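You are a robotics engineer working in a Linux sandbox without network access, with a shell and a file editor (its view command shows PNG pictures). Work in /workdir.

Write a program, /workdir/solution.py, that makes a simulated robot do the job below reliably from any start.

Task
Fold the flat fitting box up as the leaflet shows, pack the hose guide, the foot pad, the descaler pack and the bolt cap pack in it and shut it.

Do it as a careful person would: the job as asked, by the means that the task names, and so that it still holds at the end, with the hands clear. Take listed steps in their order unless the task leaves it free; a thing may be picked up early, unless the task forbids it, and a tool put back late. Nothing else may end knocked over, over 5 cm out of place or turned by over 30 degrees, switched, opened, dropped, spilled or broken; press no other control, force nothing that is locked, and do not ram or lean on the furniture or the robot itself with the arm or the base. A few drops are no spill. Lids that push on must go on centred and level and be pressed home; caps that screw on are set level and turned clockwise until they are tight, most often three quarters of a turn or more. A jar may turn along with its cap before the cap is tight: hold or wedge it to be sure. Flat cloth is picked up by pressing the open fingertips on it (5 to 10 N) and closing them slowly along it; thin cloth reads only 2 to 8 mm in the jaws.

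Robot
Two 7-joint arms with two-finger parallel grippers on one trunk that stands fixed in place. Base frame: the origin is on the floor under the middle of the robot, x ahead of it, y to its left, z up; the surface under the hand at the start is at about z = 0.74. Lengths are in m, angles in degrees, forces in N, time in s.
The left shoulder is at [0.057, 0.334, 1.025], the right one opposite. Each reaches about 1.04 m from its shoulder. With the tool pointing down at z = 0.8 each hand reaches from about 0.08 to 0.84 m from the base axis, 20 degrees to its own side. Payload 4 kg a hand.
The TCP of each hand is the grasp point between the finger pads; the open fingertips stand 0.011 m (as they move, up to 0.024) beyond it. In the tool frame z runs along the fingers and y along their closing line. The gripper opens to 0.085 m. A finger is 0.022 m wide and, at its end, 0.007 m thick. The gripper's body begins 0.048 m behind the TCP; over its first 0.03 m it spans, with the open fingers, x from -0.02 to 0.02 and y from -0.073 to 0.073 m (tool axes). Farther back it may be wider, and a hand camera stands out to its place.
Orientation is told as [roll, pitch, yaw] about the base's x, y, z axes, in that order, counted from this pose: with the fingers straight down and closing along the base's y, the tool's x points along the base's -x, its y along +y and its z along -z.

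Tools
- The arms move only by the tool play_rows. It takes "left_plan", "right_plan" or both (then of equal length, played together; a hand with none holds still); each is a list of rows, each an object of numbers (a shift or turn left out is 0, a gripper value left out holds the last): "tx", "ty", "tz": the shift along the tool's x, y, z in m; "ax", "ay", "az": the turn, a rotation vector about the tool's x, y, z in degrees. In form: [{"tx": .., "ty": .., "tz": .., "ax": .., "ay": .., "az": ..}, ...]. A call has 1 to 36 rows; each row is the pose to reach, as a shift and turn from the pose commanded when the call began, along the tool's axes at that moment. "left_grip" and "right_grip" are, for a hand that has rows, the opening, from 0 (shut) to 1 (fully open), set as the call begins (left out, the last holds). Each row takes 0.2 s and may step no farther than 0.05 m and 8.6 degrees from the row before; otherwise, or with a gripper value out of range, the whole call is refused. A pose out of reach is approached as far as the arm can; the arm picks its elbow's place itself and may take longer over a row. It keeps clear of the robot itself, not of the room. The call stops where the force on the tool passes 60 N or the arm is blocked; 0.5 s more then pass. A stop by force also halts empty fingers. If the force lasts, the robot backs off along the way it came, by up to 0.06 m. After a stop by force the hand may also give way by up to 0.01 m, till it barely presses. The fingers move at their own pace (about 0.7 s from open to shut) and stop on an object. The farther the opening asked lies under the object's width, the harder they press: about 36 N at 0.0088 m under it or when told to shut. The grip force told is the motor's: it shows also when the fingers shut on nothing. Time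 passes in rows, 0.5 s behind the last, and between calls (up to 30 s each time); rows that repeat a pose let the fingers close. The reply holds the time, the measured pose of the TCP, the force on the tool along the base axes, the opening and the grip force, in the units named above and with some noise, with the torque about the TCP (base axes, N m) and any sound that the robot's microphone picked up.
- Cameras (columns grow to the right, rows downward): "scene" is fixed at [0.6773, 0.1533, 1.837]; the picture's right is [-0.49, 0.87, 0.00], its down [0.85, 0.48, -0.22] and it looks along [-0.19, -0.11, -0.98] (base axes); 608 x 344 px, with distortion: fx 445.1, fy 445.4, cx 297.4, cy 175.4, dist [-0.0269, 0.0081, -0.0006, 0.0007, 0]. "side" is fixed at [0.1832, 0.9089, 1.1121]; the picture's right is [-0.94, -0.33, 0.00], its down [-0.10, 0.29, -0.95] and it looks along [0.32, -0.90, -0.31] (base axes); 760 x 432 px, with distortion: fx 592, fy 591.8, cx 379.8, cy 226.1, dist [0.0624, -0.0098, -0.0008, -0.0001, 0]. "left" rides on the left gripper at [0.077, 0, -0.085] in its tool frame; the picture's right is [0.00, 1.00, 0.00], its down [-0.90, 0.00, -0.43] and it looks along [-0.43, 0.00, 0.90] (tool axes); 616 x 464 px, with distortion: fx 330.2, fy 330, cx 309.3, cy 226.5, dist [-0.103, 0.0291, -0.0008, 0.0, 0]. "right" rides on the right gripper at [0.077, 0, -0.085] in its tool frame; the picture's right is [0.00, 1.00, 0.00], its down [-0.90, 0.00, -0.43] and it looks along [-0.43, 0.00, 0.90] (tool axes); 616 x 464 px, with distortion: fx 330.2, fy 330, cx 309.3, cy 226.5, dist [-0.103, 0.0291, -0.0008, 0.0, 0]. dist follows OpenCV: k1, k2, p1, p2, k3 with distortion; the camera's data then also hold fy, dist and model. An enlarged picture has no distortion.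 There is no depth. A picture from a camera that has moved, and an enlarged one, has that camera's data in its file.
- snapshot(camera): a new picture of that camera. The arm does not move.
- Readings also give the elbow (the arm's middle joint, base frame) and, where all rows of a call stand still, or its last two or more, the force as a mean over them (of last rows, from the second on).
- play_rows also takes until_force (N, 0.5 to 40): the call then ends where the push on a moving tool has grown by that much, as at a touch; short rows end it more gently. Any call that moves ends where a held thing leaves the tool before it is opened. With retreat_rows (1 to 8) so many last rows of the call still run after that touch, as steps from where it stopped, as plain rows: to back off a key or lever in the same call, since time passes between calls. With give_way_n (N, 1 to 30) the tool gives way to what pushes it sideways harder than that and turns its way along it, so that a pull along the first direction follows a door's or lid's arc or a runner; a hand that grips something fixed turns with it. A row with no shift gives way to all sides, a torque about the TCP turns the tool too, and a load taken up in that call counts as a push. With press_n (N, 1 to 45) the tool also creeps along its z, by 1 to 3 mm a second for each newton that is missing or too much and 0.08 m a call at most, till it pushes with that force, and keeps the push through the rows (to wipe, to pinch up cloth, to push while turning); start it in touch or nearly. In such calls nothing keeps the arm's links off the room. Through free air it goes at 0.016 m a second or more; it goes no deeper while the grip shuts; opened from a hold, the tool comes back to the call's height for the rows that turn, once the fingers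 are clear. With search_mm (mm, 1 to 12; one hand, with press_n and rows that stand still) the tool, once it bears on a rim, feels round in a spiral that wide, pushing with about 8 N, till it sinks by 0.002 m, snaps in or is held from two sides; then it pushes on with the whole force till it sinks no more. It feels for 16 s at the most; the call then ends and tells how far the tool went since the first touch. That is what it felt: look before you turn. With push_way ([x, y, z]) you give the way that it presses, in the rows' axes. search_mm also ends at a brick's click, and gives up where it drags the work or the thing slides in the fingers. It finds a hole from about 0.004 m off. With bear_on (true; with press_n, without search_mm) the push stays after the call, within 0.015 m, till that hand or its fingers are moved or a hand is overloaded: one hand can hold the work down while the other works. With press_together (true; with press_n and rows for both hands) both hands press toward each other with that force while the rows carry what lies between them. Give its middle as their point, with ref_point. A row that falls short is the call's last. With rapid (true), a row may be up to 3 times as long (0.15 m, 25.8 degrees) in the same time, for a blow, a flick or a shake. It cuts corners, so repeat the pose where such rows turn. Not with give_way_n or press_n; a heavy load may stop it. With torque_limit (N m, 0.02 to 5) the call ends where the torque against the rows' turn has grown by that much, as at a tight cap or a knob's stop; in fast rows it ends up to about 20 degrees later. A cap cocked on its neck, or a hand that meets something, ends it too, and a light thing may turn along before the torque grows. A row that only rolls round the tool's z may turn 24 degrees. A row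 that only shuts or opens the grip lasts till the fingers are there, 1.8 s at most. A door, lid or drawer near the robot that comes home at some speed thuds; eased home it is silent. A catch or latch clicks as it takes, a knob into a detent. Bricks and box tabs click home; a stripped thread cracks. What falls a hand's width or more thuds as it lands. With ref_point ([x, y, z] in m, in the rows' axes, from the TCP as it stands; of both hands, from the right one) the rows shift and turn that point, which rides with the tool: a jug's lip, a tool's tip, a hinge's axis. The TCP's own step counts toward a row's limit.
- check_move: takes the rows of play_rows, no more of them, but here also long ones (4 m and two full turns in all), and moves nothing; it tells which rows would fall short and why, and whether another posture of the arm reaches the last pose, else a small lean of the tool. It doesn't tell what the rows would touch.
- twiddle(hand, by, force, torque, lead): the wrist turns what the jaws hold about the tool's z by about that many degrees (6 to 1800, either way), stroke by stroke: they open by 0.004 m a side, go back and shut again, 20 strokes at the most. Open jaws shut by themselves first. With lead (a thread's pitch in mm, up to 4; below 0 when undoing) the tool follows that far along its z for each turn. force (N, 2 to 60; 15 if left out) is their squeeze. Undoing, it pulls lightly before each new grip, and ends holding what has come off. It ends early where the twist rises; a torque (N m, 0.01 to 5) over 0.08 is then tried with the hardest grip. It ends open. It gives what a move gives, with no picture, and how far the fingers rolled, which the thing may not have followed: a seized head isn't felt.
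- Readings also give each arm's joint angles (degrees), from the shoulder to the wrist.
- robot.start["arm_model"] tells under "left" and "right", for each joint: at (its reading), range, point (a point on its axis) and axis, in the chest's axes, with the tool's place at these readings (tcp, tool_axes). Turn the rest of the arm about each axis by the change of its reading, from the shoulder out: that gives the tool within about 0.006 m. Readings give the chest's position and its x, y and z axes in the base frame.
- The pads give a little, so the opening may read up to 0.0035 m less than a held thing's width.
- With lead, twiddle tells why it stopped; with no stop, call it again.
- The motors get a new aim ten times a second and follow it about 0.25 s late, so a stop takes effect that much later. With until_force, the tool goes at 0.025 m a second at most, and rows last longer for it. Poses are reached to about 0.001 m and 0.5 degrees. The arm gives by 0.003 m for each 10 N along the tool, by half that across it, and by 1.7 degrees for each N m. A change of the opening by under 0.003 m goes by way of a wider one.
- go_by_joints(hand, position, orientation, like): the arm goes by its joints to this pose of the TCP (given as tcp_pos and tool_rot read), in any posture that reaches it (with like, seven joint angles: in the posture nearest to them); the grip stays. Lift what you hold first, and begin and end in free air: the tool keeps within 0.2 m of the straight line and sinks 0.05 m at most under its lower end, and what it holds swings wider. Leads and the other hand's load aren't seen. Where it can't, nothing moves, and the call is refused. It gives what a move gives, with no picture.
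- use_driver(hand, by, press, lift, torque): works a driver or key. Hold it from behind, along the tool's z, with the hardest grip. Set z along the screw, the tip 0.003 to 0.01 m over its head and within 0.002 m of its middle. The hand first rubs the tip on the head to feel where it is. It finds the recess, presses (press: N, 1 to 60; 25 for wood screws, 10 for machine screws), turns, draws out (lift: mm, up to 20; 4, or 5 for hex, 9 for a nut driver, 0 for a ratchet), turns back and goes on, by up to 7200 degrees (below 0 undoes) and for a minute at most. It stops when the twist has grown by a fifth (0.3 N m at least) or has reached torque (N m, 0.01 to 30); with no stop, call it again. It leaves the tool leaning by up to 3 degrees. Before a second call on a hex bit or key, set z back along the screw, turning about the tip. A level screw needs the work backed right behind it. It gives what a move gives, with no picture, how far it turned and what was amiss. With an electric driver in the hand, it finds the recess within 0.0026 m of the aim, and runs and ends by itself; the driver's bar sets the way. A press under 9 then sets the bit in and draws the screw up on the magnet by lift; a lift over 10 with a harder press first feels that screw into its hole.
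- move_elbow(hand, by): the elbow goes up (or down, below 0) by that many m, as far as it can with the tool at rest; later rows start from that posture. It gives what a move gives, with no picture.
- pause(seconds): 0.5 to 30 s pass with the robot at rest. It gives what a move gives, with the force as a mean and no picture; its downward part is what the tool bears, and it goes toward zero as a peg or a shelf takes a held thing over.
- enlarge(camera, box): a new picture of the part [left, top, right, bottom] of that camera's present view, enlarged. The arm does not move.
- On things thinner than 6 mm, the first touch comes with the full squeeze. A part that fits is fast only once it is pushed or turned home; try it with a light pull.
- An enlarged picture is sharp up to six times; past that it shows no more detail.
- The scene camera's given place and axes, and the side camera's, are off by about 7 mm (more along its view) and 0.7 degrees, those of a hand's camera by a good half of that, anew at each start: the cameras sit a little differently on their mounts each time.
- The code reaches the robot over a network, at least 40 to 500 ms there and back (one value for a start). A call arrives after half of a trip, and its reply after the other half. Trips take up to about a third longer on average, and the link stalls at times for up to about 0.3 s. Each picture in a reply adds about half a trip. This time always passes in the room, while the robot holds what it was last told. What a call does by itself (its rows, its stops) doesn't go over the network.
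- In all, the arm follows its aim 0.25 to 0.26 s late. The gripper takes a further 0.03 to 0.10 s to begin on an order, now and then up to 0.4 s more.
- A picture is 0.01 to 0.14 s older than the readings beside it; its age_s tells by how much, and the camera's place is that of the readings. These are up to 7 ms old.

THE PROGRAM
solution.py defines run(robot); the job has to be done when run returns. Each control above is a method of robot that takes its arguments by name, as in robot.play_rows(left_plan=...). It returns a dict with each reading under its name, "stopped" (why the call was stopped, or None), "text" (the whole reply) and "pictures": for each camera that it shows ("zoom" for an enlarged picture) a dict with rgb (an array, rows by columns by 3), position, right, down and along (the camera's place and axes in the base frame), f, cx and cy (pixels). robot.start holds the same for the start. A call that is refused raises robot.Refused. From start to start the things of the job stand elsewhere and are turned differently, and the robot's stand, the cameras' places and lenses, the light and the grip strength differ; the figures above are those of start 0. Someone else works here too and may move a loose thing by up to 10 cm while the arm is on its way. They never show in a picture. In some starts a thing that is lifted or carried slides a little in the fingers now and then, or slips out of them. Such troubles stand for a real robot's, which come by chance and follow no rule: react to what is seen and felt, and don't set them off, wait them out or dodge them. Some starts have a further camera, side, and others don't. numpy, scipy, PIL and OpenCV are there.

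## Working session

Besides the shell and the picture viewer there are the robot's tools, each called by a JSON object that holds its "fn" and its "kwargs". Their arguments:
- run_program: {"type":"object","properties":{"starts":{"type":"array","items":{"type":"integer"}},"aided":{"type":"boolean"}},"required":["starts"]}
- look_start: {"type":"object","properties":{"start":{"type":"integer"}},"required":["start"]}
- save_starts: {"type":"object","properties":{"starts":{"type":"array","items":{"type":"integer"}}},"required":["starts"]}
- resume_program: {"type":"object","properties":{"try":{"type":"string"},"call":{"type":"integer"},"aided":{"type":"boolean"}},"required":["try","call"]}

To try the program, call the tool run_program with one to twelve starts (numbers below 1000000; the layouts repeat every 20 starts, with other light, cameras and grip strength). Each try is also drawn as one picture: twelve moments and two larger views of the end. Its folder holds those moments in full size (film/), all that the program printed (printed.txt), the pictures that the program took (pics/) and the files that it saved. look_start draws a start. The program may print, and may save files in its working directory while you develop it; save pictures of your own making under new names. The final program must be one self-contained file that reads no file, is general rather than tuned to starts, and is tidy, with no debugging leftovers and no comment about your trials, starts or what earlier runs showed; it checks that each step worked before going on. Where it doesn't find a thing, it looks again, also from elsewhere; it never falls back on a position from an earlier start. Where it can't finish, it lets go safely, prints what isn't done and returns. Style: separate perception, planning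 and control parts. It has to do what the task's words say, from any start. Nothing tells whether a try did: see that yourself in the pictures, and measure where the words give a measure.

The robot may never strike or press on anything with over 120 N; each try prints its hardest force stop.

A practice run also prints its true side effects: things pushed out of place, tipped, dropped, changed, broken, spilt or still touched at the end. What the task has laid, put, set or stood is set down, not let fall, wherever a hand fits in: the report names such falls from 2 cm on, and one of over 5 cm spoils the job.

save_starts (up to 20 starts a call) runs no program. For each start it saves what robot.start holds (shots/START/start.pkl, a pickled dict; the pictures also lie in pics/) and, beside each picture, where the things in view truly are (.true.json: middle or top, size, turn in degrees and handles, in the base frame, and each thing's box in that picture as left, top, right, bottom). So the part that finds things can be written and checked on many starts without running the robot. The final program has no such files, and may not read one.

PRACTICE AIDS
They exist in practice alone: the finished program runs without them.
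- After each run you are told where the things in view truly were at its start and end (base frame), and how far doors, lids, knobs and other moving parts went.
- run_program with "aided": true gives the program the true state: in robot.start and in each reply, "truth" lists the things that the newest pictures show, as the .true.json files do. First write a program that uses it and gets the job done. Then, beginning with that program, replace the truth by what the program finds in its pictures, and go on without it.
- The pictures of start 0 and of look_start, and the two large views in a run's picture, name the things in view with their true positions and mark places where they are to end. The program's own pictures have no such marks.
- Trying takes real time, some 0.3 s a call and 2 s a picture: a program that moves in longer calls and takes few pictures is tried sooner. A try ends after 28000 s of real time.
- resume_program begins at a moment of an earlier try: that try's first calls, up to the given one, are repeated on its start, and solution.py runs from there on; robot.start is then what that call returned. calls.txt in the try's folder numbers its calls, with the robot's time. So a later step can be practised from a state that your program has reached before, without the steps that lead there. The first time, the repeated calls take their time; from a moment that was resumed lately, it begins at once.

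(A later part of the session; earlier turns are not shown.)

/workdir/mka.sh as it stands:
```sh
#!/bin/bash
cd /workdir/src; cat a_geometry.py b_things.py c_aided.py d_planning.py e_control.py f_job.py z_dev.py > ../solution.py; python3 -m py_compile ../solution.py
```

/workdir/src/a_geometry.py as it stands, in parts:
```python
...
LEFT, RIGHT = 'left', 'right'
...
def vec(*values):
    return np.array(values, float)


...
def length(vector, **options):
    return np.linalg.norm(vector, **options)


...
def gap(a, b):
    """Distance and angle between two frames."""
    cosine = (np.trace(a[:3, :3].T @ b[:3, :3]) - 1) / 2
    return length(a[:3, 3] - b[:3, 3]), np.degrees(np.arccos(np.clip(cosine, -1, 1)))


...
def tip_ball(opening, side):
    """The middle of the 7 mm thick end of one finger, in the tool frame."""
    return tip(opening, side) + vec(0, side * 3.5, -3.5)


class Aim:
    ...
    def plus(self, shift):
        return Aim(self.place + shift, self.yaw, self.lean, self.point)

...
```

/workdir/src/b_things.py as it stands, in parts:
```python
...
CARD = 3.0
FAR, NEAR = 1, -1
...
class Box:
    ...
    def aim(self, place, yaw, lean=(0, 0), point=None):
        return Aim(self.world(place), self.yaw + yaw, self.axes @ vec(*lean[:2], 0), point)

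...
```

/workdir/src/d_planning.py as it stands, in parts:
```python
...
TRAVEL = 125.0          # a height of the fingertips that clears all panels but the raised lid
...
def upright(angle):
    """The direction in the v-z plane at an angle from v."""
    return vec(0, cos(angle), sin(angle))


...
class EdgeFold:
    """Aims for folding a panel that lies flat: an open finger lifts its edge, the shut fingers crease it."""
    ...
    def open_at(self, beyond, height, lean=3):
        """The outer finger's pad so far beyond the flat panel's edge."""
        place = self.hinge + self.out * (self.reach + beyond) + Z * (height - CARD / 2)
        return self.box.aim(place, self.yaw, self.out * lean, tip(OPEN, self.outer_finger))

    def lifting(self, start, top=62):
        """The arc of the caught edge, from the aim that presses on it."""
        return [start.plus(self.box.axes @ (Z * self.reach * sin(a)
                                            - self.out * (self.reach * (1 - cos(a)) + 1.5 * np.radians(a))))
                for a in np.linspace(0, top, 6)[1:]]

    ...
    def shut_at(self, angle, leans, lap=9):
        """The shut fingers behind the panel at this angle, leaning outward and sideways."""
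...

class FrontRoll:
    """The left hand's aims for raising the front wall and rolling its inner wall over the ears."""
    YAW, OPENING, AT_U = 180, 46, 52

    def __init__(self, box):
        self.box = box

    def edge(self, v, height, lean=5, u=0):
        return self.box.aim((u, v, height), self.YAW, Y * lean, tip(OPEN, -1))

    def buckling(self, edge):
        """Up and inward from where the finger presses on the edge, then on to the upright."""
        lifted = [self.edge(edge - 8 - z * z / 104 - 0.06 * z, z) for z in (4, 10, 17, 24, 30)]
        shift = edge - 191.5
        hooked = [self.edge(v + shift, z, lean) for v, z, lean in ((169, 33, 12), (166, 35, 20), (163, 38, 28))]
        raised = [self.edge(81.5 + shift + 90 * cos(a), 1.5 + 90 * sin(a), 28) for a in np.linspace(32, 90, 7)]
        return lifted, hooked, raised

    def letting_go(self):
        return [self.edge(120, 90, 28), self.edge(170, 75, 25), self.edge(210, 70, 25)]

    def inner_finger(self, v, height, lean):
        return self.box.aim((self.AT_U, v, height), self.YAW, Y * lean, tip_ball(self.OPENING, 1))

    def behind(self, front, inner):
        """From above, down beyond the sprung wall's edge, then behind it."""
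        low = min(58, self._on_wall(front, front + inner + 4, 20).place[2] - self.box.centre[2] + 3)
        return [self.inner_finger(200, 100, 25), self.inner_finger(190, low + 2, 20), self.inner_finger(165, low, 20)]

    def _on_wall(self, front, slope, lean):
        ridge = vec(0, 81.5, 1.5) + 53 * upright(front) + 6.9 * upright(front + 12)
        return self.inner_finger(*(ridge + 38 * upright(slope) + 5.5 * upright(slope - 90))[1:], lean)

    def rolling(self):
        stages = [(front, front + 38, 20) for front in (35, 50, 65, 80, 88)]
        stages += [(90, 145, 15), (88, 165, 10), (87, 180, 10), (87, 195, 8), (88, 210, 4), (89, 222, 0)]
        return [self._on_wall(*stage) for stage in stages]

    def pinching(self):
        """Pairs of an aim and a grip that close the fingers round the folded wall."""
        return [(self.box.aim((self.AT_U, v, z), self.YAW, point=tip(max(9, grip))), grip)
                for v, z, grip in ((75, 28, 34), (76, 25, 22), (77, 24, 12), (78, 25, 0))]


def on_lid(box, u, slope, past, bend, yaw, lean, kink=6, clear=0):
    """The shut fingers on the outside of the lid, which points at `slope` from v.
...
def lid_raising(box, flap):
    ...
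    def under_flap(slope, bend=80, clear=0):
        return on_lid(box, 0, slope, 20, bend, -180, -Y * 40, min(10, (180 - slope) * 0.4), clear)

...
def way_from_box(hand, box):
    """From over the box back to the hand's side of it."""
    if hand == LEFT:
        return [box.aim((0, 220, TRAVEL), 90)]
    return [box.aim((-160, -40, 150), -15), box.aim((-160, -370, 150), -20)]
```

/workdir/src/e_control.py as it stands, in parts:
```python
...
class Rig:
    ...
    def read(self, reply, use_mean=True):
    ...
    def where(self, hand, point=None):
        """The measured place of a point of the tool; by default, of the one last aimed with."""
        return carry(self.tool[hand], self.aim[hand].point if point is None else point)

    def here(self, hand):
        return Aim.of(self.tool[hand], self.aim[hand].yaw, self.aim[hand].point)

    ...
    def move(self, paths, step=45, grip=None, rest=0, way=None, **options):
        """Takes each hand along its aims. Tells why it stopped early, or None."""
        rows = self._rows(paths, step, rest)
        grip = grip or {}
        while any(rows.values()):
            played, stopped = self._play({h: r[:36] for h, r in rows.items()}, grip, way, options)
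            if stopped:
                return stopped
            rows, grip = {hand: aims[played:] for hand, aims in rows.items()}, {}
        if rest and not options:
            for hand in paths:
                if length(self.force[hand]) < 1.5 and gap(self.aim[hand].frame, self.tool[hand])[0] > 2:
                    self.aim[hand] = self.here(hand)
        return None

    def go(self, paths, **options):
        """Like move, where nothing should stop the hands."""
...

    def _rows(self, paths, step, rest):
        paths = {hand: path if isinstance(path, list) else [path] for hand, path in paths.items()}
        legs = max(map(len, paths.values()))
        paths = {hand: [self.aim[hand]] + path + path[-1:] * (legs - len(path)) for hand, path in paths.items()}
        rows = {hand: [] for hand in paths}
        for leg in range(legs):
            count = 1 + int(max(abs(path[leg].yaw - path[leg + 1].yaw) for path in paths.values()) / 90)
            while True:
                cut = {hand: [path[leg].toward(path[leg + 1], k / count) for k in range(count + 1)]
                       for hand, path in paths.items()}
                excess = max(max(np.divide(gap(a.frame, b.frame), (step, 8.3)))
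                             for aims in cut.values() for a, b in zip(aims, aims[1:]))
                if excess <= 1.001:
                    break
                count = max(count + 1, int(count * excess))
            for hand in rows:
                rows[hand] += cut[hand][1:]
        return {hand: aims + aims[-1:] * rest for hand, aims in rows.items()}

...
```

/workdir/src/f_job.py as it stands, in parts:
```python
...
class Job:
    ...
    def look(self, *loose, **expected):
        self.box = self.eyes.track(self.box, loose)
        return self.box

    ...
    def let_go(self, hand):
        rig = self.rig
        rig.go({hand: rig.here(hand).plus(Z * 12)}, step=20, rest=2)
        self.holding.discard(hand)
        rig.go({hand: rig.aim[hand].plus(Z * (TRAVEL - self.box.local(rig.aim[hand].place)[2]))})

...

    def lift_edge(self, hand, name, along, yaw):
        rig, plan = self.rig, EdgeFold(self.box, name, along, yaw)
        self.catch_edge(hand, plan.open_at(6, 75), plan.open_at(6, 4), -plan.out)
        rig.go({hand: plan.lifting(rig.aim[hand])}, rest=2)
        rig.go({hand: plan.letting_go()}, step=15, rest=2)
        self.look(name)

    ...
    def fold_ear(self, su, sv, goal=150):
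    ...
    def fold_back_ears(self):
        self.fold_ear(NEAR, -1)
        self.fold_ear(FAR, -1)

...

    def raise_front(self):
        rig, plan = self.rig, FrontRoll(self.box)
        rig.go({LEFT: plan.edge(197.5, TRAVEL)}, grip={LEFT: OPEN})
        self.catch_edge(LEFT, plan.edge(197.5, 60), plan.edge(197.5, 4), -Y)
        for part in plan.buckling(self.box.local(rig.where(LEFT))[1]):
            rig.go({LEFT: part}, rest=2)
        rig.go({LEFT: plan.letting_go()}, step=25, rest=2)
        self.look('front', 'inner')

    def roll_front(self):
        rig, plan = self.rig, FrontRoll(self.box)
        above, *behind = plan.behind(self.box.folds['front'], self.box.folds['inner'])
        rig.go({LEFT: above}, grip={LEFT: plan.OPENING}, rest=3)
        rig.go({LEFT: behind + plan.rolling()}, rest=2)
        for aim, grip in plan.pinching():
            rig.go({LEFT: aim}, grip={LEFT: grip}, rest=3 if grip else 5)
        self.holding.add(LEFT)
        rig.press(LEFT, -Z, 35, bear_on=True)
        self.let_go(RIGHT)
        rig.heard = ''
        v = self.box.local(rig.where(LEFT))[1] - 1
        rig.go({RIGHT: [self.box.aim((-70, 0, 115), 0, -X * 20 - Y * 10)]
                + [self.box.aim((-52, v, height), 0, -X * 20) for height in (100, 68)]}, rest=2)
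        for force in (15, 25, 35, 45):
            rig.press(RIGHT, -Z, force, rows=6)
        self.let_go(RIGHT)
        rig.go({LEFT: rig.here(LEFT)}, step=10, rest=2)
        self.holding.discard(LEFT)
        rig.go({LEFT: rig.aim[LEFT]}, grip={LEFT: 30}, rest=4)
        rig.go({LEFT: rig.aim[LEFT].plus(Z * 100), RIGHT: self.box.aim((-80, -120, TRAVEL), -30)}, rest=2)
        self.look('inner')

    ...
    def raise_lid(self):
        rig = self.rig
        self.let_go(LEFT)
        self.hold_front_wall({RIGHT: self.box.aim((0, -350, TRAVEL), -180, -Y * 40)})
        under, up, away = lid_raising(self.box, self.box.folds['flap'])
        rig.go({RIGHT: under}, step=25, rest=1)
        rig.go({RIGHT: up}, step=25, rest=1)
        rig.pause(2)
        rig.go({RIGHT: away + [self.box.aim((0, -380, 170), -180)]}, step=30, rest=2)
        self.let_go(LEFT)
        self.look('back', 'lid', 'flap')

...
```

View /workdir/pics/m.png

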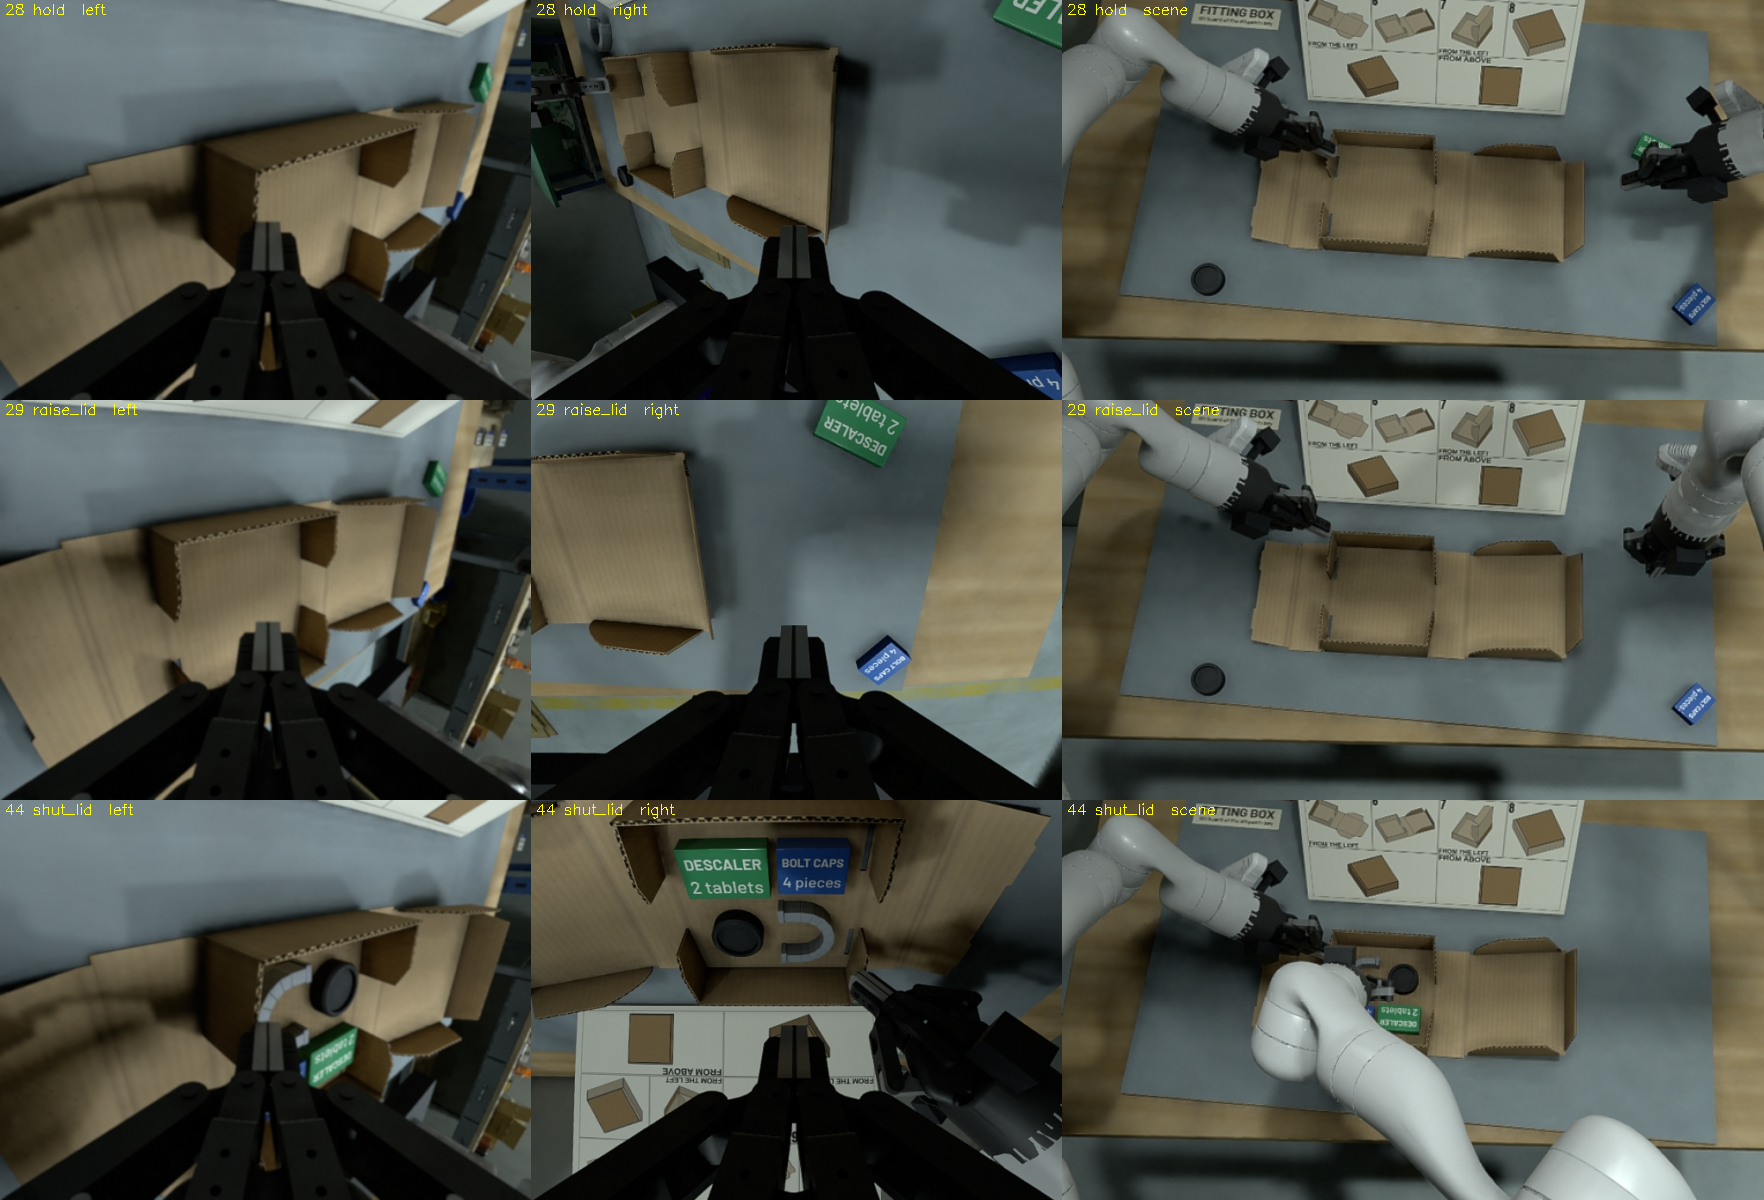

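```bash
cd /workdir/src; python3 - <<'E'
import re
def sub(f,a,b,n=1):
    s=open(f).read(); assert s.count(a)>=1,(f,a); open(f,'w').write(s.replace(a,b) if n==0 else s.replace(a,b,n))
s=open('d_planning.py').read()
i=s.index('class FrontRoll:');j=s.index('    def pinching(self):')
s=s[:i]+'''class FrontRoll:
    """The left hand's aims for raising the front wall and rolling its inner wall over the ears."""
    YAW, OPENING, AT_U = 180, 46, 52

    def __init__(self, box):
        self.box = box
        self.front, self.bend = box.folds['front'], box.folds['ridge'] + box.folds['inner']

    def _ridge(self, front, kink=12):
        return vec(self.AT_U, 81.5, CARD / 2) + 53 * upright(front) + 6.9 * upright(front + kink)

    def _shut_at(self, front, bend):
        inner = EdgeFold(self.box, 'inner', self.AT_U, self.YAW)
        inner.hinge, inner.reach = self._ridge(front, max(0, min(12, bend - self.bend))), 53.1
        return inner.shut_at(front + bend, (25, 0 * X), lap=12)

    def hooking(self):
        """From above, down beyond the sprung edge, then under it."""
        first = self._shut_at(self.front, self.bend - 7)
        beside = first.plus(self.box.axes @ Y * 14)
        return [beside.plus(self.box.axes @ vec(0, 20, 55)), beside, first]

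    def raising(self):
        stages = [(self.front, 2), (self.front + 4, 9)]
        stages += [(front, 15) for front in (12, 22, 35, 50, 65) if front > self.front + 8]
        return [self._shut_at(front, self.bend + more) for front, more in stages]

    def rolling(self):
        """With the fingers apart, the inner one takes the inner wall over the ears and down."""
        stages = [(78, 90 + self.bend, 20), (88, 98 + self.bend, 20), (90, 145, 15), (88, 165, 10), (87, 180, 10),
                  (87, 195, 8), (88, 210, 4), (89, 222, 0)]
        return [self.box.aim(self._ridge(front) + 38 * upright(slope) + 5.5 * upright(slope - 90), self.YAW, Y * lean,
                             tip_ball(self.OPENING, 1)) for front, slope, lean in stages]

'''+s[j:]
s=s.replace("return on_lid(box, 0, slope, 20, bend,","return on_lid(box, 0, slope, 17, bend,")
open('d_planning.py','w').write(s)
s=open('f_job.py').read()
i=s.index('    def raise_front(self):');j=s.index('        for aim, grip in plan.pinching():')
s=s[:i]+'''    def raise_front(self):
        self.rig.go({LEFT: EdgeFold(self.box, 'inner', 0, FrontRoll.YAW).open_at(6, TRAVEL)})
        self.lift_edge(LEFT, 'inner', 0, FrontRoll.YAW, 68)

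    def roll_front(self):
        rig, plan = self.rig, FrontRoll(self.box)
        above, *under = plan.hooking()
        rig.go({LEFT: above}, grip={LEFT: 0}, rest=3)
        rig.go({LEFT: under}, step=25, rest=1)
        rig.go({LEFT: plan.raising()}, step=25, rest=1)
        self.look('front')
        first, *over = plan.rolling()
        rig.go({LEFT: first}, grip={LEFT: plan.OPENING}, rest=2)
        rig.go({LEFT: over}, rest=2)
        self.look('inner')
'''+s[j:]
open('f_job.py','w').write(s)
sub('f_job.py',"def lift_edge(self, hand, name, along, yaw):","def lift_edge(self, hand, name, along, yaw, top=62):")
sub('f_job.py',"plan.lifting(rig.aim[hand])","plan.lifting(rig.aim[hand], top)")
sub('f_job.py',"""        self.fold_ear(NEAR, -1)
        self.fold_ear(FAR, -1)""","""        self.fold_ear(NEAR, -1, 163)
        self.fold_ear(FAR, -1, 163)""")
sub('f_job.py',"""[self.box.aim((-70, 0, 115), 0, -X * 20 - Y * 10)]
                + [self.box.aim((-52, v, height), 0, -X * 20) for height in (100, 68)]}, rest=2)""",
"""[self.box.aim((-60, 20, 115), 0, -X * 12 - Y * 22)]
                + [self.box.aim((-52, v + 1, height), 0, -X * 12 - Y * 20) for height in (100, 70)]}, rest=2)""")
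sub('f_job.py',"rig.here(hand).plus(Z * 12)","rig.here(hand).plus(Z * 18)")
sub('f_job.py',"        rig.go({RIGHT: up}, step=25, rest=1)\n","""        for k in range(0, len(up), 4):
            rig.go({RIGHT: up[k:k + 4]}, step=25, rest=1)
            self.look('lid')
""")
sub('e_control.py',"""                if length(self.force[hand]) < 1.5 and gap(self.aim[hand].frame, self.tool[hand])[0] > 2:
                    self.aim[hand] = self.here(hand)
""","""                self._true_up(hand)
""")
sub('e_control.py',"    def _rows(self, paths, step, rest):","""    def _true_up(self, hand):
        \"\"\"At rest in free air the readings tell where the arm is told to be.\"\"\"
        distance, angle = gap(self.aim[hand].frame, self.tool[hand])
        if length(self.force[hand]) < 1.5 and angle > 1.0:
            self.aim[hand] = self.here(hand)
        elif length(self.force[hand]) < 1.5 and distance > 1.5:
            self.aim[hand] = self.aim[hand].plus(self.where(hand) - self.aim[hand].place)

    def _rows(self, paths, step, rest):""")
sub('d_planning.py',"box.aim((-160, -370, 150), -20)","box.aim((-160, -370, 150), -35)")
E
cd ..; ./mka.sh
```

```text
(no output)
```

{"fn": "run_program", "kwargs": {"starts": [10,3,12], "aided": true}}

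```text
start 10: the program ran to its end; ended at 377 s after 219 calls; force stops 1, the hardest at 60 N; side effects: fitbox front is still touched; fitbox inner is still touched; picture: runs/041_start10/film.png
truly, at the start (base frame, m): flat fitting box middle [0.455, 0.208, 0.75], turned 177.0 degrees; hose guide middle [0.589, 0.426, 0.757], turned 3.0 degrees; flat fitting box inside top [0.455, 0.207, 0.752], turned 177.0 degrees; foot pad middle [0.471, 0.473, 0.757], turned 38.0 degrees; descaler pack middle [0.453, -0.174, 0.757], turned -6.0 degrees; bolt cap pack middle [0.584, -0.191, 0.757], turned 86.0 degrees; flat fitting box right lid wing middle [0.339, -0.001, 0.75], turned to 0.0 degrees (shut 90.0, open 0.0); flat fitting box lid middle [0.444, -0.003, 0.75], turned to 0.0 degrees (shut 90.0, open 0.0); flat fitting box lid flap middle [0.439, -0.101, 0.75], turned to 0.0 degrees (shut 90.0, open 0.0); flat fitting box right back ear middle [0.334, 0.107, 0.75], turned to 0.0 degrees (shut 90.0, open 0.0); flat fitting box back wall middle [0.449, 0.1, 0.75], turned to -0.0 degrees (shut 90.0, open 0.0); flat fitting box left lid wing middle [0.549, -0.011, 0.75], turned to 0.0 degrees (shut 90.0, open 0.0); flat fitting box inner wall middle [0.463, 0.376, 0.75], turned to -0.0 degrees (shut 90.0, open 0.0); flat fitting box left back ear middle [0.565, 0.095, 0.75], turned to 0.0 degrees (shut 90.0, open 0.0); flat fitting box wall top middle [0.462, 0.346, 0.75], turned to -0.0 degrees (shut 90.0, open 0.0); fitting box kit board middle [0.541, 0.135, 0.744], turned -93.0 degrees
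truly, at the end (base frame, m): flat fitting box middle [0.512, -0.138, 0.795], turned -157.0 degrees; hose guide middle [0.589, 0.426, 0.757], turned 3.0 degrees; flat fitting box inside top [0.512, -0.139, 0.798], turned -157.0 degrees; foot pad middle [0.471, 0.473, 0.757], turned 38.0 degrees; descaler pack middle [0.451, -0.193, 0.757], turned -5.0 degrees; bolt cap pack middle [0.584, -0.191, 0.757], turned 86.0 degrees; flat fitting box left front ear middle [0.535, -0.041, 0.776], turned to 90.0 degrees (shut 90.0, open 0.0); flat fitting box inner wall middle [0.481, -0.065, 0.78], turned to 119.6 degrees (shut 90.0, open 0.0); flat fitting box lid flap middle [0.627, -0.411, 0.819], turned to 3.4 degrees (shut 90.0, open 0.0); flat fitting box front wall middle [0.479, -0.062, 0.774], turned to 90.5 degrees (shut 90.0, open 0.0); flat fitting box wall top middle [0.474, -0.051, 0.8], turned to 59.9 degrees (shut 90.0, open 0.0); flat fitting box left side middle [0.588, -0.09, 0.818], turned to 90.5 degrees (shut 90.0, open 0.0); flat fitting box right front ear middle [0.426, -0.088, 0.775], turned to 90.0 degrees (shut 90.0, open 0.0); flat fitting box lid middle [0.589, -0.321, 0.828], turned to -2.9 degrees (shut 90.0, open 0.0); flat fitting box right side middle [0.424, -0.16, 0.818], turned to 90.7 degrees (shut 90.0, open 0.0); flat fitting box left lid wing middle [0.687, -0.283, 0.828], turned to -1.5 degrees (shut 90.0, open 0.0)
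truly, parts that move: flat fitting box right lid wing turns from 90 (shut) to 0 (open) degrees: 0 at the start, -1.5 to 0.6 on the way, 0.6 at the end; flat fitting box lid turns from 90 (shut) to 0 (open) degrees: 0 at the start, -10 to 2.4 on the way, -2.9 at the end; flat fitting box lid flap turns from 90 (shut) to 0 (open) degrees: 0 at the start, 0 to 16.5 on the way, 3.4 at the end; flat fitting box right back ear turns from 90 (shut) to 0 (open) degrees: 0 at the start, -77.5 to 159.4 on the way, 91.1 at the end; flat fitting box back wall turns from 90 (shut) to 0 (open) degrees: -0 at the start, -3.8 to 0.4 on the way, -2.6 at the end; flat fitting box left lid wing turns from 90 (shut) to 0 (open) degrees: 0 at the start, -4.5 to 1.3 on the way, -1.5 at the end; flat fitting box inner wall turns from 90 (shut) to 0 (open) degrees: -0 at the start, -0 to 138.5 on the way, 119.6 at the end; flat fitting box left back ear turns from 90 (shut) to 0 (open) degrees: 0 at the start, -78.8 to 159.3 on the way, -2.9 at the end

start 3: the program ran to its end; ended at 584 s after 375 calls; force stops 0; side effects: foot pad was let fall 3 cm into its place; picture: runs/041_start3/film.png
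truly, at the start (base frame, m): flat fitting box middle [0.523, 0.104, 0.75], turned 179.0 degrees; hose guide middle [0.679, 0.402, 0.757], turned 2.0 degrees; flat fitting box inside top [0.523, 0.103, 0.752], turned 179.0 degrees; foot pad middle [0.547, 0.381, 0.757], turned 81.0 degrees; descaler pack middle [0.65, -0.33, 0.757], turned 123.0 degrees; bolt cap pack middle [0.408, -0.338, 0.757], turned -143.0 degrees; flat fitting box lid middle [0.52, -0.107, 0.75], turned to 0.0 degrees (shut 90.0, open 0.0); flat fitting box lid flap middle [0.519, -0.205, 0.75], turned to 0.0 degrees (shut 90.0, open 0.0); flat fitting box left lid wing middle [0.625, -0.112, 0.75], turned to 0.0 degrees (shut 90.0, open 0.0); flat fitting box right lid wing middle [0.415, -0.109, 0.75], turned to 0.0 degrees (shut 90.0, open 0.0); flat fitting box back wall middle [0.522, -0.004, 0.75], turned to -0.0 degrees (shut 90.0, open 0.0); flat fitting box left back ear middle [0.637, -0.005, 0.75], turned to 0.0 degrees (shut 90.0, open 0.0); flat fitting box right back ear middle [0.406, -0.002, 0.75], turned to 0.0 degrees (shut 90.0, open 0.0); flat fitting box inner wall middle [0.526, 0.272, 0.75], turned to -0.0 degrees (shut 90.0, open 0.0); flat fitting box wall top middle [0.525, 0.242, 0.75], turned to -0.0 degrees (shut 90.0, open 0.0); flat fitting box front wall middle [0.525, 0.213, 0.75], turned to -0.0 degrees (shut 90.0, open 0.0)
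truly, at the end (base frame, m): flat fitting box middle [0.527, 0.11, 0.75], turned -180.0 degrees; hose guide middle [0.558, 0.141, 0.76], turned 1.0 degrees; flat fitting box inside top [0.527, 0.108, 0.752], turned -180.0 degrees; foot pad middle [0.558, 0.076, 0.76], turned 81.0 degrees; descaler pack middle [0.491, 0.077, 0.76], turned 90.0 degrees; bolt cap pack middle [0.488, 0.144, 0.76], turned -90.0 degrees; flat fitting box wall top middle [0.527, 0.188, 0.803], turned to 93.1 degrees (shut 90.0, open 0.0); flat fitting box back wall middle [0.528, 0.027, 0.777], turned to 87.6 degrees (shut 90.0, open 0.0); flat fitting box front wall middle [0.527, 0.191, 0.777], turned to 89.5 degrees (shut 90.0, open 0.0); flat fitting box lid flap middle [0.527, 0.18, 0.782], turned to 87.4 degrees (shut 90.0, open 0.0); flat fitting box inner wall middle [0.527, 0.184, 0.777], turned to 86.1 degrees (shut 90.0, open 0.0); flat fitting box right back ear middle [0.468, 0.031, 0.777], turned to 89.5 degrees (shut 90.0, open 0.0); flat fitting box left back ear middle [0.588, 0.032, 0.777], turned to 89.5 degrees (shut 90.0, open 0.0); flat fitting box left front ear middle [0.587, 0.188, 0.777], turned to 89.6 degrees (shut 90.0, open 0.0); flat fitting box right front ear middle [0.467, 0.188, 0.777], turned to 89.6 degrees (shut 90.0, open 0.0); flat fitting box lid middle [0.527, 0.102, 0.804], turned to 92.2 degrees (shut 90.0, open 0.0)
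truly, parts that move: flat fitting box lid turns from 90 (shut) to 0 (open) degrees: 0 at the start, -0.3 to 92.2 on the way, 92.2 at the end; flat fitting box lid flap turns from 90 (shut) to 0 (open) degrees: 0 at the start, 0 to 104.2 on the way, 87.4 at the end; flat fitting box left lid wing turns from 90 (shut) to 0 (open) degrees: 0 at the start, 0 to 154.6 on the way, 88 at the end; flat fitting box right lid wing turns from 90 (shut) to 0 (open) degrees: 0 at the start, 0 to 154.6 on the way, 88 at the end; flat fitting box back wall turns from 90 (shut) to 0 (open) degrees: -0 at the start, -0.2 to 90.5 on the way, 87.6 at the end; flat fitting box left back ear turns from 90 (shut) to 0 (open) degrees: 0 at the start, -78.1 to 160.2 on the way, 89.5 at the end; flat fitting box right back ear turns from 90 (shut) to 0 (open) degrees: 0 at the start, -77 to 158.7 on the way, 89.5 at the end; flat fitting box inner wall turns from 90 (shut) to 0 (open) degrees: -0 at the start, -0 to 135.8 on the way, 86.1 at the end

start 12: the program ran to its end; ended at 618 s after 374 calls; force stops 0; side effects: none; picture: runs/041_start12/film.png
truly, at the start (base frame, m): flat fitting box middle [0.568, 0.071, 0.75], turned 176.0 degrees; hose guide middle [0.628, 0.332, 0.757], turned -116.0 degrees; flat fitting box inside top [0.568, 0.069, 0.752], turned 176.0 degrees; foot pad middle [0.501, 0.357, 0.757], turned 107.0 degrees; descaler pack middle [0.61, -0.316, 0.757], turned -27.0 degrees; bolt cap pack middle [0.456, -0.353, 0.757], turned 51.0 degrees; flat fitting box inner wall middle [0.58, 0.238, 0.75], turned to -0.0 degrees (shut 90.0, open 0.0); flat fitting box wall top middle [0.578, 0.208, 0.75], turned to -0.0 degrees (shut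 90.0, open 0.0); flat fitting box lid middle [0.552, -0.14, 0.75], turned to 0.0 degrees (shut 90.0, open 0.0); flat fitting box right lid wing middle [0.447, -0.135, 0.75], turned to 0.0 degrees (shut 90.0, open 0.0); flat fitting box front wall middle [0.576, 0.179, 0.75], turned to -0.0 degrees (shut 90.0, open 0.0); flat fitting box right front ear middle [0.461, 0.187, 0.75], turned to -0.0 degrees (shut 90.0, open 0.0); flat fitting box lid flap middle [0.545, -0.238, 0.75], turned to 0.0 degrees (shut 90.0, open 0.0); flat fitting box back wall middle [0.56, -0.037, 0.75], turned to -0.0 degrees (shut 90.0, open 0.0); flat fitting box left lid wing middle [0.656, -0.151, 0.75], turned to 0.0 degrees (shut 90.0, open 0.0); flat fitting box right back ear middle [0.445, -0.028, 0.75], turned to 0.0 degrees (shut 90.0, open 0.0)
truly, at the end (base frame, m): flat fitting box middle [0.567, 0.076, 0.75], turned 177.0 degrees; hose guide middle [0.599, 0.104, 0.76], turned 177.0 degrees; flat fitting box inside top [0.567, 0.074, 0.752], turned 177.0 degrees; foot pad middle [0.597, 0.039, 0.76], turned 107.0 degrees; descaler pack middle [0.529, 0.046, 0.76], turned 87.0 degrees; bolt cap pack middle [0.531, 0.11, 0.76], turned 87.0 degrees; flat fitting box wall top middle [0.571, 0.154, 0.803], turned to 93.2 degrees (shut 90.0, open 0.0); flat fitting box back wall middle [0.563, -0.007, 0.777], turned to 87.6 degrees (shut 90.0, open 0.0); flat fitting box front wall middle [0.571, 0.158, 0.777], turned to 89.5 degrees (shut 90.0, open 0.0); flat fitting box lid flap middle [0.571, 0.146, 0.781], turned to 87.3 degrees (shut 90.0, open 0.0); flat fitting box inner wall middle [0.571, 0.15, 0.777], turned to 86.0 degrees (shut 90.0, open 0.0); flat fitting box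 right back ear middle [0.504, 0.0, 0.777], turned to 89.5 degrees (shut 90.0, open 0.0); flat fitting box left back ear middle [0.623, -0.005, 0.777], turned to 89.5 degrees (shut 90.0, open 0.0); flat fitting box left front ear middle [0.63, 0.151, 0.777], turned to 89.6 degrees (shut 90.0, open 0.0); flat fitting box right front ear middle [0.512, 0.157, 0.777], turned to 89.6 degrees (shut 90.0, open 0.0); flat fitting box lid middle [0.567, 0.069, 0.803], turned to 92.4 degrees (shut 90.0, open 0.0)
truly, parts that move: flat fitting box inner wall turns from 90 (shut) to 0 (open) degrees: -0 at the start, -0 to 137.7 on the way, 86 at the end; flat fitting box wall top turns from 90 (shut) to 0 (open) degrees: -0 at the start, -0 to 94.8 on the way, 93.2 at the end; flat fitting box lid turns from 90 (shut) to 0 (open) degrees: 0 at the start, -0.3 to 92.4 on the way, 92.4 at the end; flat fitting box right lid wing turns from 90 (shut) to 0 (open) degrees: 0 at the start, 0 to 154.7 on the way, 88.3 at the end; flat fitting box front wall turns from 90 (shut) to 0 (open) degrees: -0 at the start, -0.1 to 90.6 on the way, 89.5 at the end; flat fitting box right front ear turns from 90 (shut) to 0 (open) degrees: -0 at the start, -74.8 to 149.5 on the way, 89.6 at the end; flat fitting box lid flap turns from 90 (shut) to 0 (open) degrees: 0 at the start, 0 to 103.7 on the way, 87.3 at the end; flat fitting box back wall turns from 90 (shut) to 0 (open) degrees: -0 at the start, -0.2 to 89.4 on the way, 87.6 at the end
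```

```bash
cd /workdir; ls; ls runs | tail -8; wc -l src/*; cat src/a_geometry.py src/b_things.py
```

```text
__pycache__
dev
geo.py
last.sh
lay.py
lg.sh
lg2.sh
lg3.sh
lk.py
mk.sh
mka.sh
mont.py
ortho_items.py
pics
runs
shots
solution.py
src
start0
037_start0
038_start0
039_start0
040_start2
040_start8
041_start10
041_start12
041_start3
  112 src/a_geometry.py
  106 src/b_things.py
   45 src/c_aided.py
  242 src/d_planning.py
  144 src/e_control.py
  258 src/f_job.py
   53 src/z_dev.py
  960 total
"""Folds the flat fitting box, packs four parts into it and shuts it.

Lengths are in mm, angles in degrees, forces in N. The box frame has its origin under the
middle of the box's floor; u points away from the robot, v toward the front wall, z up.

Parts of this file: geometry, the things of the job, perception, planning, control, the job.
"""
import re
from collections import namedtuple

import cv2
import numpy as np
from scipy.spatial.transform import Rotation

# ======================================================================== geometry

LEFT, RIGHT = 'left', 'right'
HANDS = (LEFT, RIGHT)
X, Y, Z = np.eye(3)
TOOL_DOWN = np.diag([-1.0, 1.0, -1.0])
OPEN = 85.0


class Trouble(Exception):
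    """A step did not have the effect that it should have."""


def vec(*values):
    return np.array(values, float)


def sin(angle):
    return np.sin(np.radians(angle))


def cos(angle):
    return np.cos(np.radians(angle))


def bearing(y, x):
    return np.degrees(np.arctan2(y, x))


def length(vector, **options):
    return np.linalg.norm(vector, **options)


def wrapped(angle, lowest=-180.0, period=360.0):
    return (angle - lowest) % period + lowest


def turn(rotation_vector):
    return cv2.Rodrigues(np.radians(np.asarray(rotation_vector, float)))[0]


def frame(rotation, origin):
    matrix = np.eye(4)
    matrix[:3, :3], matrix[:3, 3] = rotation, origin
    return matrix


def turn_about(point, rotation_vector):
    rotation = turn(rotation_vector)
    return frame(rotation, point - rotation @ point)


def carry(matrix, points):
    return np.asarray(points, float) @ matrix[:3, :3].T + matrix[:3, 3]


def gap(a, b):
    """Distance and angle between two frames."""
    cosine = (np.trace(a[:3, :3].T @ b[:3, :3]) - 1) / 2
    return length(a[:3, 3] - b[:3, 3]), np.degrees(np.arccos(np.clip(cosine, -1, 1)))


def tip(opening=0.0, side=0):
    """The end of a pad's face (side 1 or -1), or the middle between both, in the tool frame."""
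    return vec(0, side * opening / 2, np.sqrt(57.5 ** 2 - (opening / 2 - 5.7) ** 2) - 33.7)


def tip_ball(opening, side):
    """The middle of the 7 mm thick end of one finger, in the tool frame."""
    return tip(opening, side) + vec(0, side * 3.5, -3.5)


class Aim:
    """A pose of the tool: where one of its points is, its yaw, and which way its top leans."""

    def __init__(self, place, yaw, lean=(0, 0), point=None):
        self.place, self.yaw, self.lean = np.array(place, float), float(yaw), vec(*lean[:2], 0)
        self.point = tip() if point is None else np.array(point, float)
        self.axes = turn(vec(-self.lean[1], self.lean[0], 0)) @ turn(Z * self.yaw) @ TOOL_DOWN
        self.frame = frame(self.axes, self.place - self.axes @ self.point)

    @staticmethod
    def of(tool, near_yaw, point):
        up = -tool[:3, 2]
        aside = length(up[:2])
        lean = vec(up[0], up[1], 0) / max(aside, 1e-9) * bearing(aside, up[2])
        level = turn(np.cross(Z, lean)).T @ tool[:3, :3] @ TOOL_DOWN
        yaw = wrapped(bearing(level[1, 0], level[0, 0]), near_yaw - 180)
        return Aim(carry(tool, point), yaw, lean, point)

    def plus(self, shift):
        return Aim(self.place + shift, self.yaw, self.lean, self.point)

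    def toward(self, other, share):
        place = carry(self.frame, other.point)
        return Aim(place + (other.place - place) * share, self.yaw + (other.yaw - self.yaw) * share,
                   self.lean + (other.lean - self.lean) * share, other.point)


# ======================================================================== the things of the job

CARD = 3.0
FAR, NEAR = 1, -1
END = {FAR: 'far', NEAR: 'near'}

Panel = namedtuple('Panel', 'parent hinge out reach outline')


def _panels():
    """The blank's panels as they lie flat, each after the panel that it hangs on."""
    def mirrored(half):
        return half + [(-u, v) for u, v in reversed(half)]

    def panel(parent, hinge, out, reach, outline):
        return Panel(parent, vec(*hinge, CARD / 2), out, reach, np.array(outline, float))

    panels = {
        'floor': panel(None, (0, 0), Y, 0, mirrored([(89, -81.5), (89, 81.5)])),
        'front': panel('floor', (0, 81.5), Y, 53, mirrored([(90, 81.5), (90, 134.5)])),
        'ridge': panel('front', (0, 134.5), Y, 6.9, mirrored([(88, 134.5), (88, 141.4)])),
        'inner': panel('ridge', (0, 141.4), Y, 50.1, mirrored(
            [(86, 141.4), (83, 191.5), (65, 191.5), (65, 194.5), (31, 194.5), (31, 191.5)])),
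        'back': panel('floor', (0, -81.5), -Y, 53.1, mirrored([(89, -81.5), (89, -134.6)])),
        'lid': panel('back', (0, -134.6), -Y, 153, mirrored([(85, -134.6), (85, -287.6)])),
        'flap': panel('lid', (0, -287.6), -Y, 45.4, mirrored([(80, -287.6), (68, -333)])),
    }
    side = [(89, -79), (142, -79), (142, 79), (89, 79)]
    ear = [(91.5, 78), (140, 78), (140, 118), (130, 138), (91.5, 138)]
    wing = [(84.5, -142), (93.5, -143.6), (101.5, -149.6), (111.5, -159.6), (120.5, -174.6),
            (129.5, -191), (129.5, -264), (84.5, -281)]
    for su, end in END.items():
        panels[f'{end} side'] = panel('floor', (su * 89, 0), su * X, 53, [(su * u, v) for u, v in side])
        panels[f'{end} wing'] = panel('lid', (su * 84.5, 0), su * X, 45, [(su * u, v) for u, v in wing])
        for sv, which in ((1, 'front'), (-1, 'back')):
            panels[f'{end} {which} ear'] = panel(f'{end} side', (0, sv * 78), sv * Y, 60,
                                                 [(su * u, sv * v) for u, v in ear])
    return panels


PANELS = _panels()


class Box:
    """Where the box stands and how far each of its panels is folded."""

    def __init__(self, centre, yaw, folds=None):
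        self.centre, self.yaw = np.array(centre, float), float(yaw)
        self.folds = dict(folds or dict.fromkeys(PANELS, 0.0))
        self.axes = turn(Z * self.yaw)

    def world(self, points):
        return self.centre + np.asarray(points, float) @ self.axes.T

    def local(self, points):
        return (points - self.centre) @ self.axes

    def aim(self, place, yaw, lean=(0, 0), point=None):
        return Aim(self.world(place), self.yaw + yaw, self.axes @ vec(*lean[:2], 0), point)

    def folded(self, folds):
        return Box(self.centre, self.yaw, {**self.folds, **folds})

    def frames(self):
        """For each panel, the frame that takes it from the flat blank to its place in the room."""
        frames = {None: frame(self.axes, self.centre)}
        for name, panel in PANELS.items():
            axis = vec(panel.out[1], -panel.out[0], 0)
            frames[name] = frames[panel.parent] @ turn_about(panel.hinge, axis * self.folds[name])
        return frames


PART_HEIGHT = 17.0

# A part is gripped at `grip`, across its `width`, along the direction `across` of its own frame.
Part = namedtuple('Part', 'hand outline grip across width slot')
Spot = namedtuple('Spot', 'centre yaw')


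def _arc(radius, first, last, count, centre_y=0.0):
    return [(radius * cos(a), centre_y + radius * sin(a)) for a in np.linspace(first, last, count)]


def _oblong(long, wide):
    return np.array([(long, -wide), (long, wide), (-long, wide), (-long, -wide)]) / 2


def _horseshoe():
    foot = [(-31, -20.5), (-32.6, -20.5), (-32.6, -25.5), (-19.2, -25.5), (-19.2, -20.5), (-20.6, -20.5)]
    return np.array(_arc(31, 0, 180, 10, -5.5) + foot + _arc(20.6, 180, 0, 10, -5.5)
                    + [(-x, y) for x, y in reversed(foot)])


PARTS = {
    'hose guide': Part(LEFT, _horseshoe(), vec(0, -5.5, 0), 0, 62, (27, 30)),
    'foot pad': Part(LEFT, np.array(_arc(23.5, 0, 345, 24)), vec(0, 0, 0), None, 47, (32, -34)),
    'descaler pack': Part(RIGHT, _oblong(66, 42), vec(0, 0, 0), 90, 42, (-37, -32)),
    'bolt cap pack': Part(RIGHT, _oblong(52, 38), vec(0, 0, 0), 90, 38, (-39, 34)),
}


def placed(outline, spot):
    """The corners of an outline that lies at a spot."""
    return spot.centre + np.c_[outline, np.zeros(len(outline))] @ turn(Z * spot.yaw).T
```

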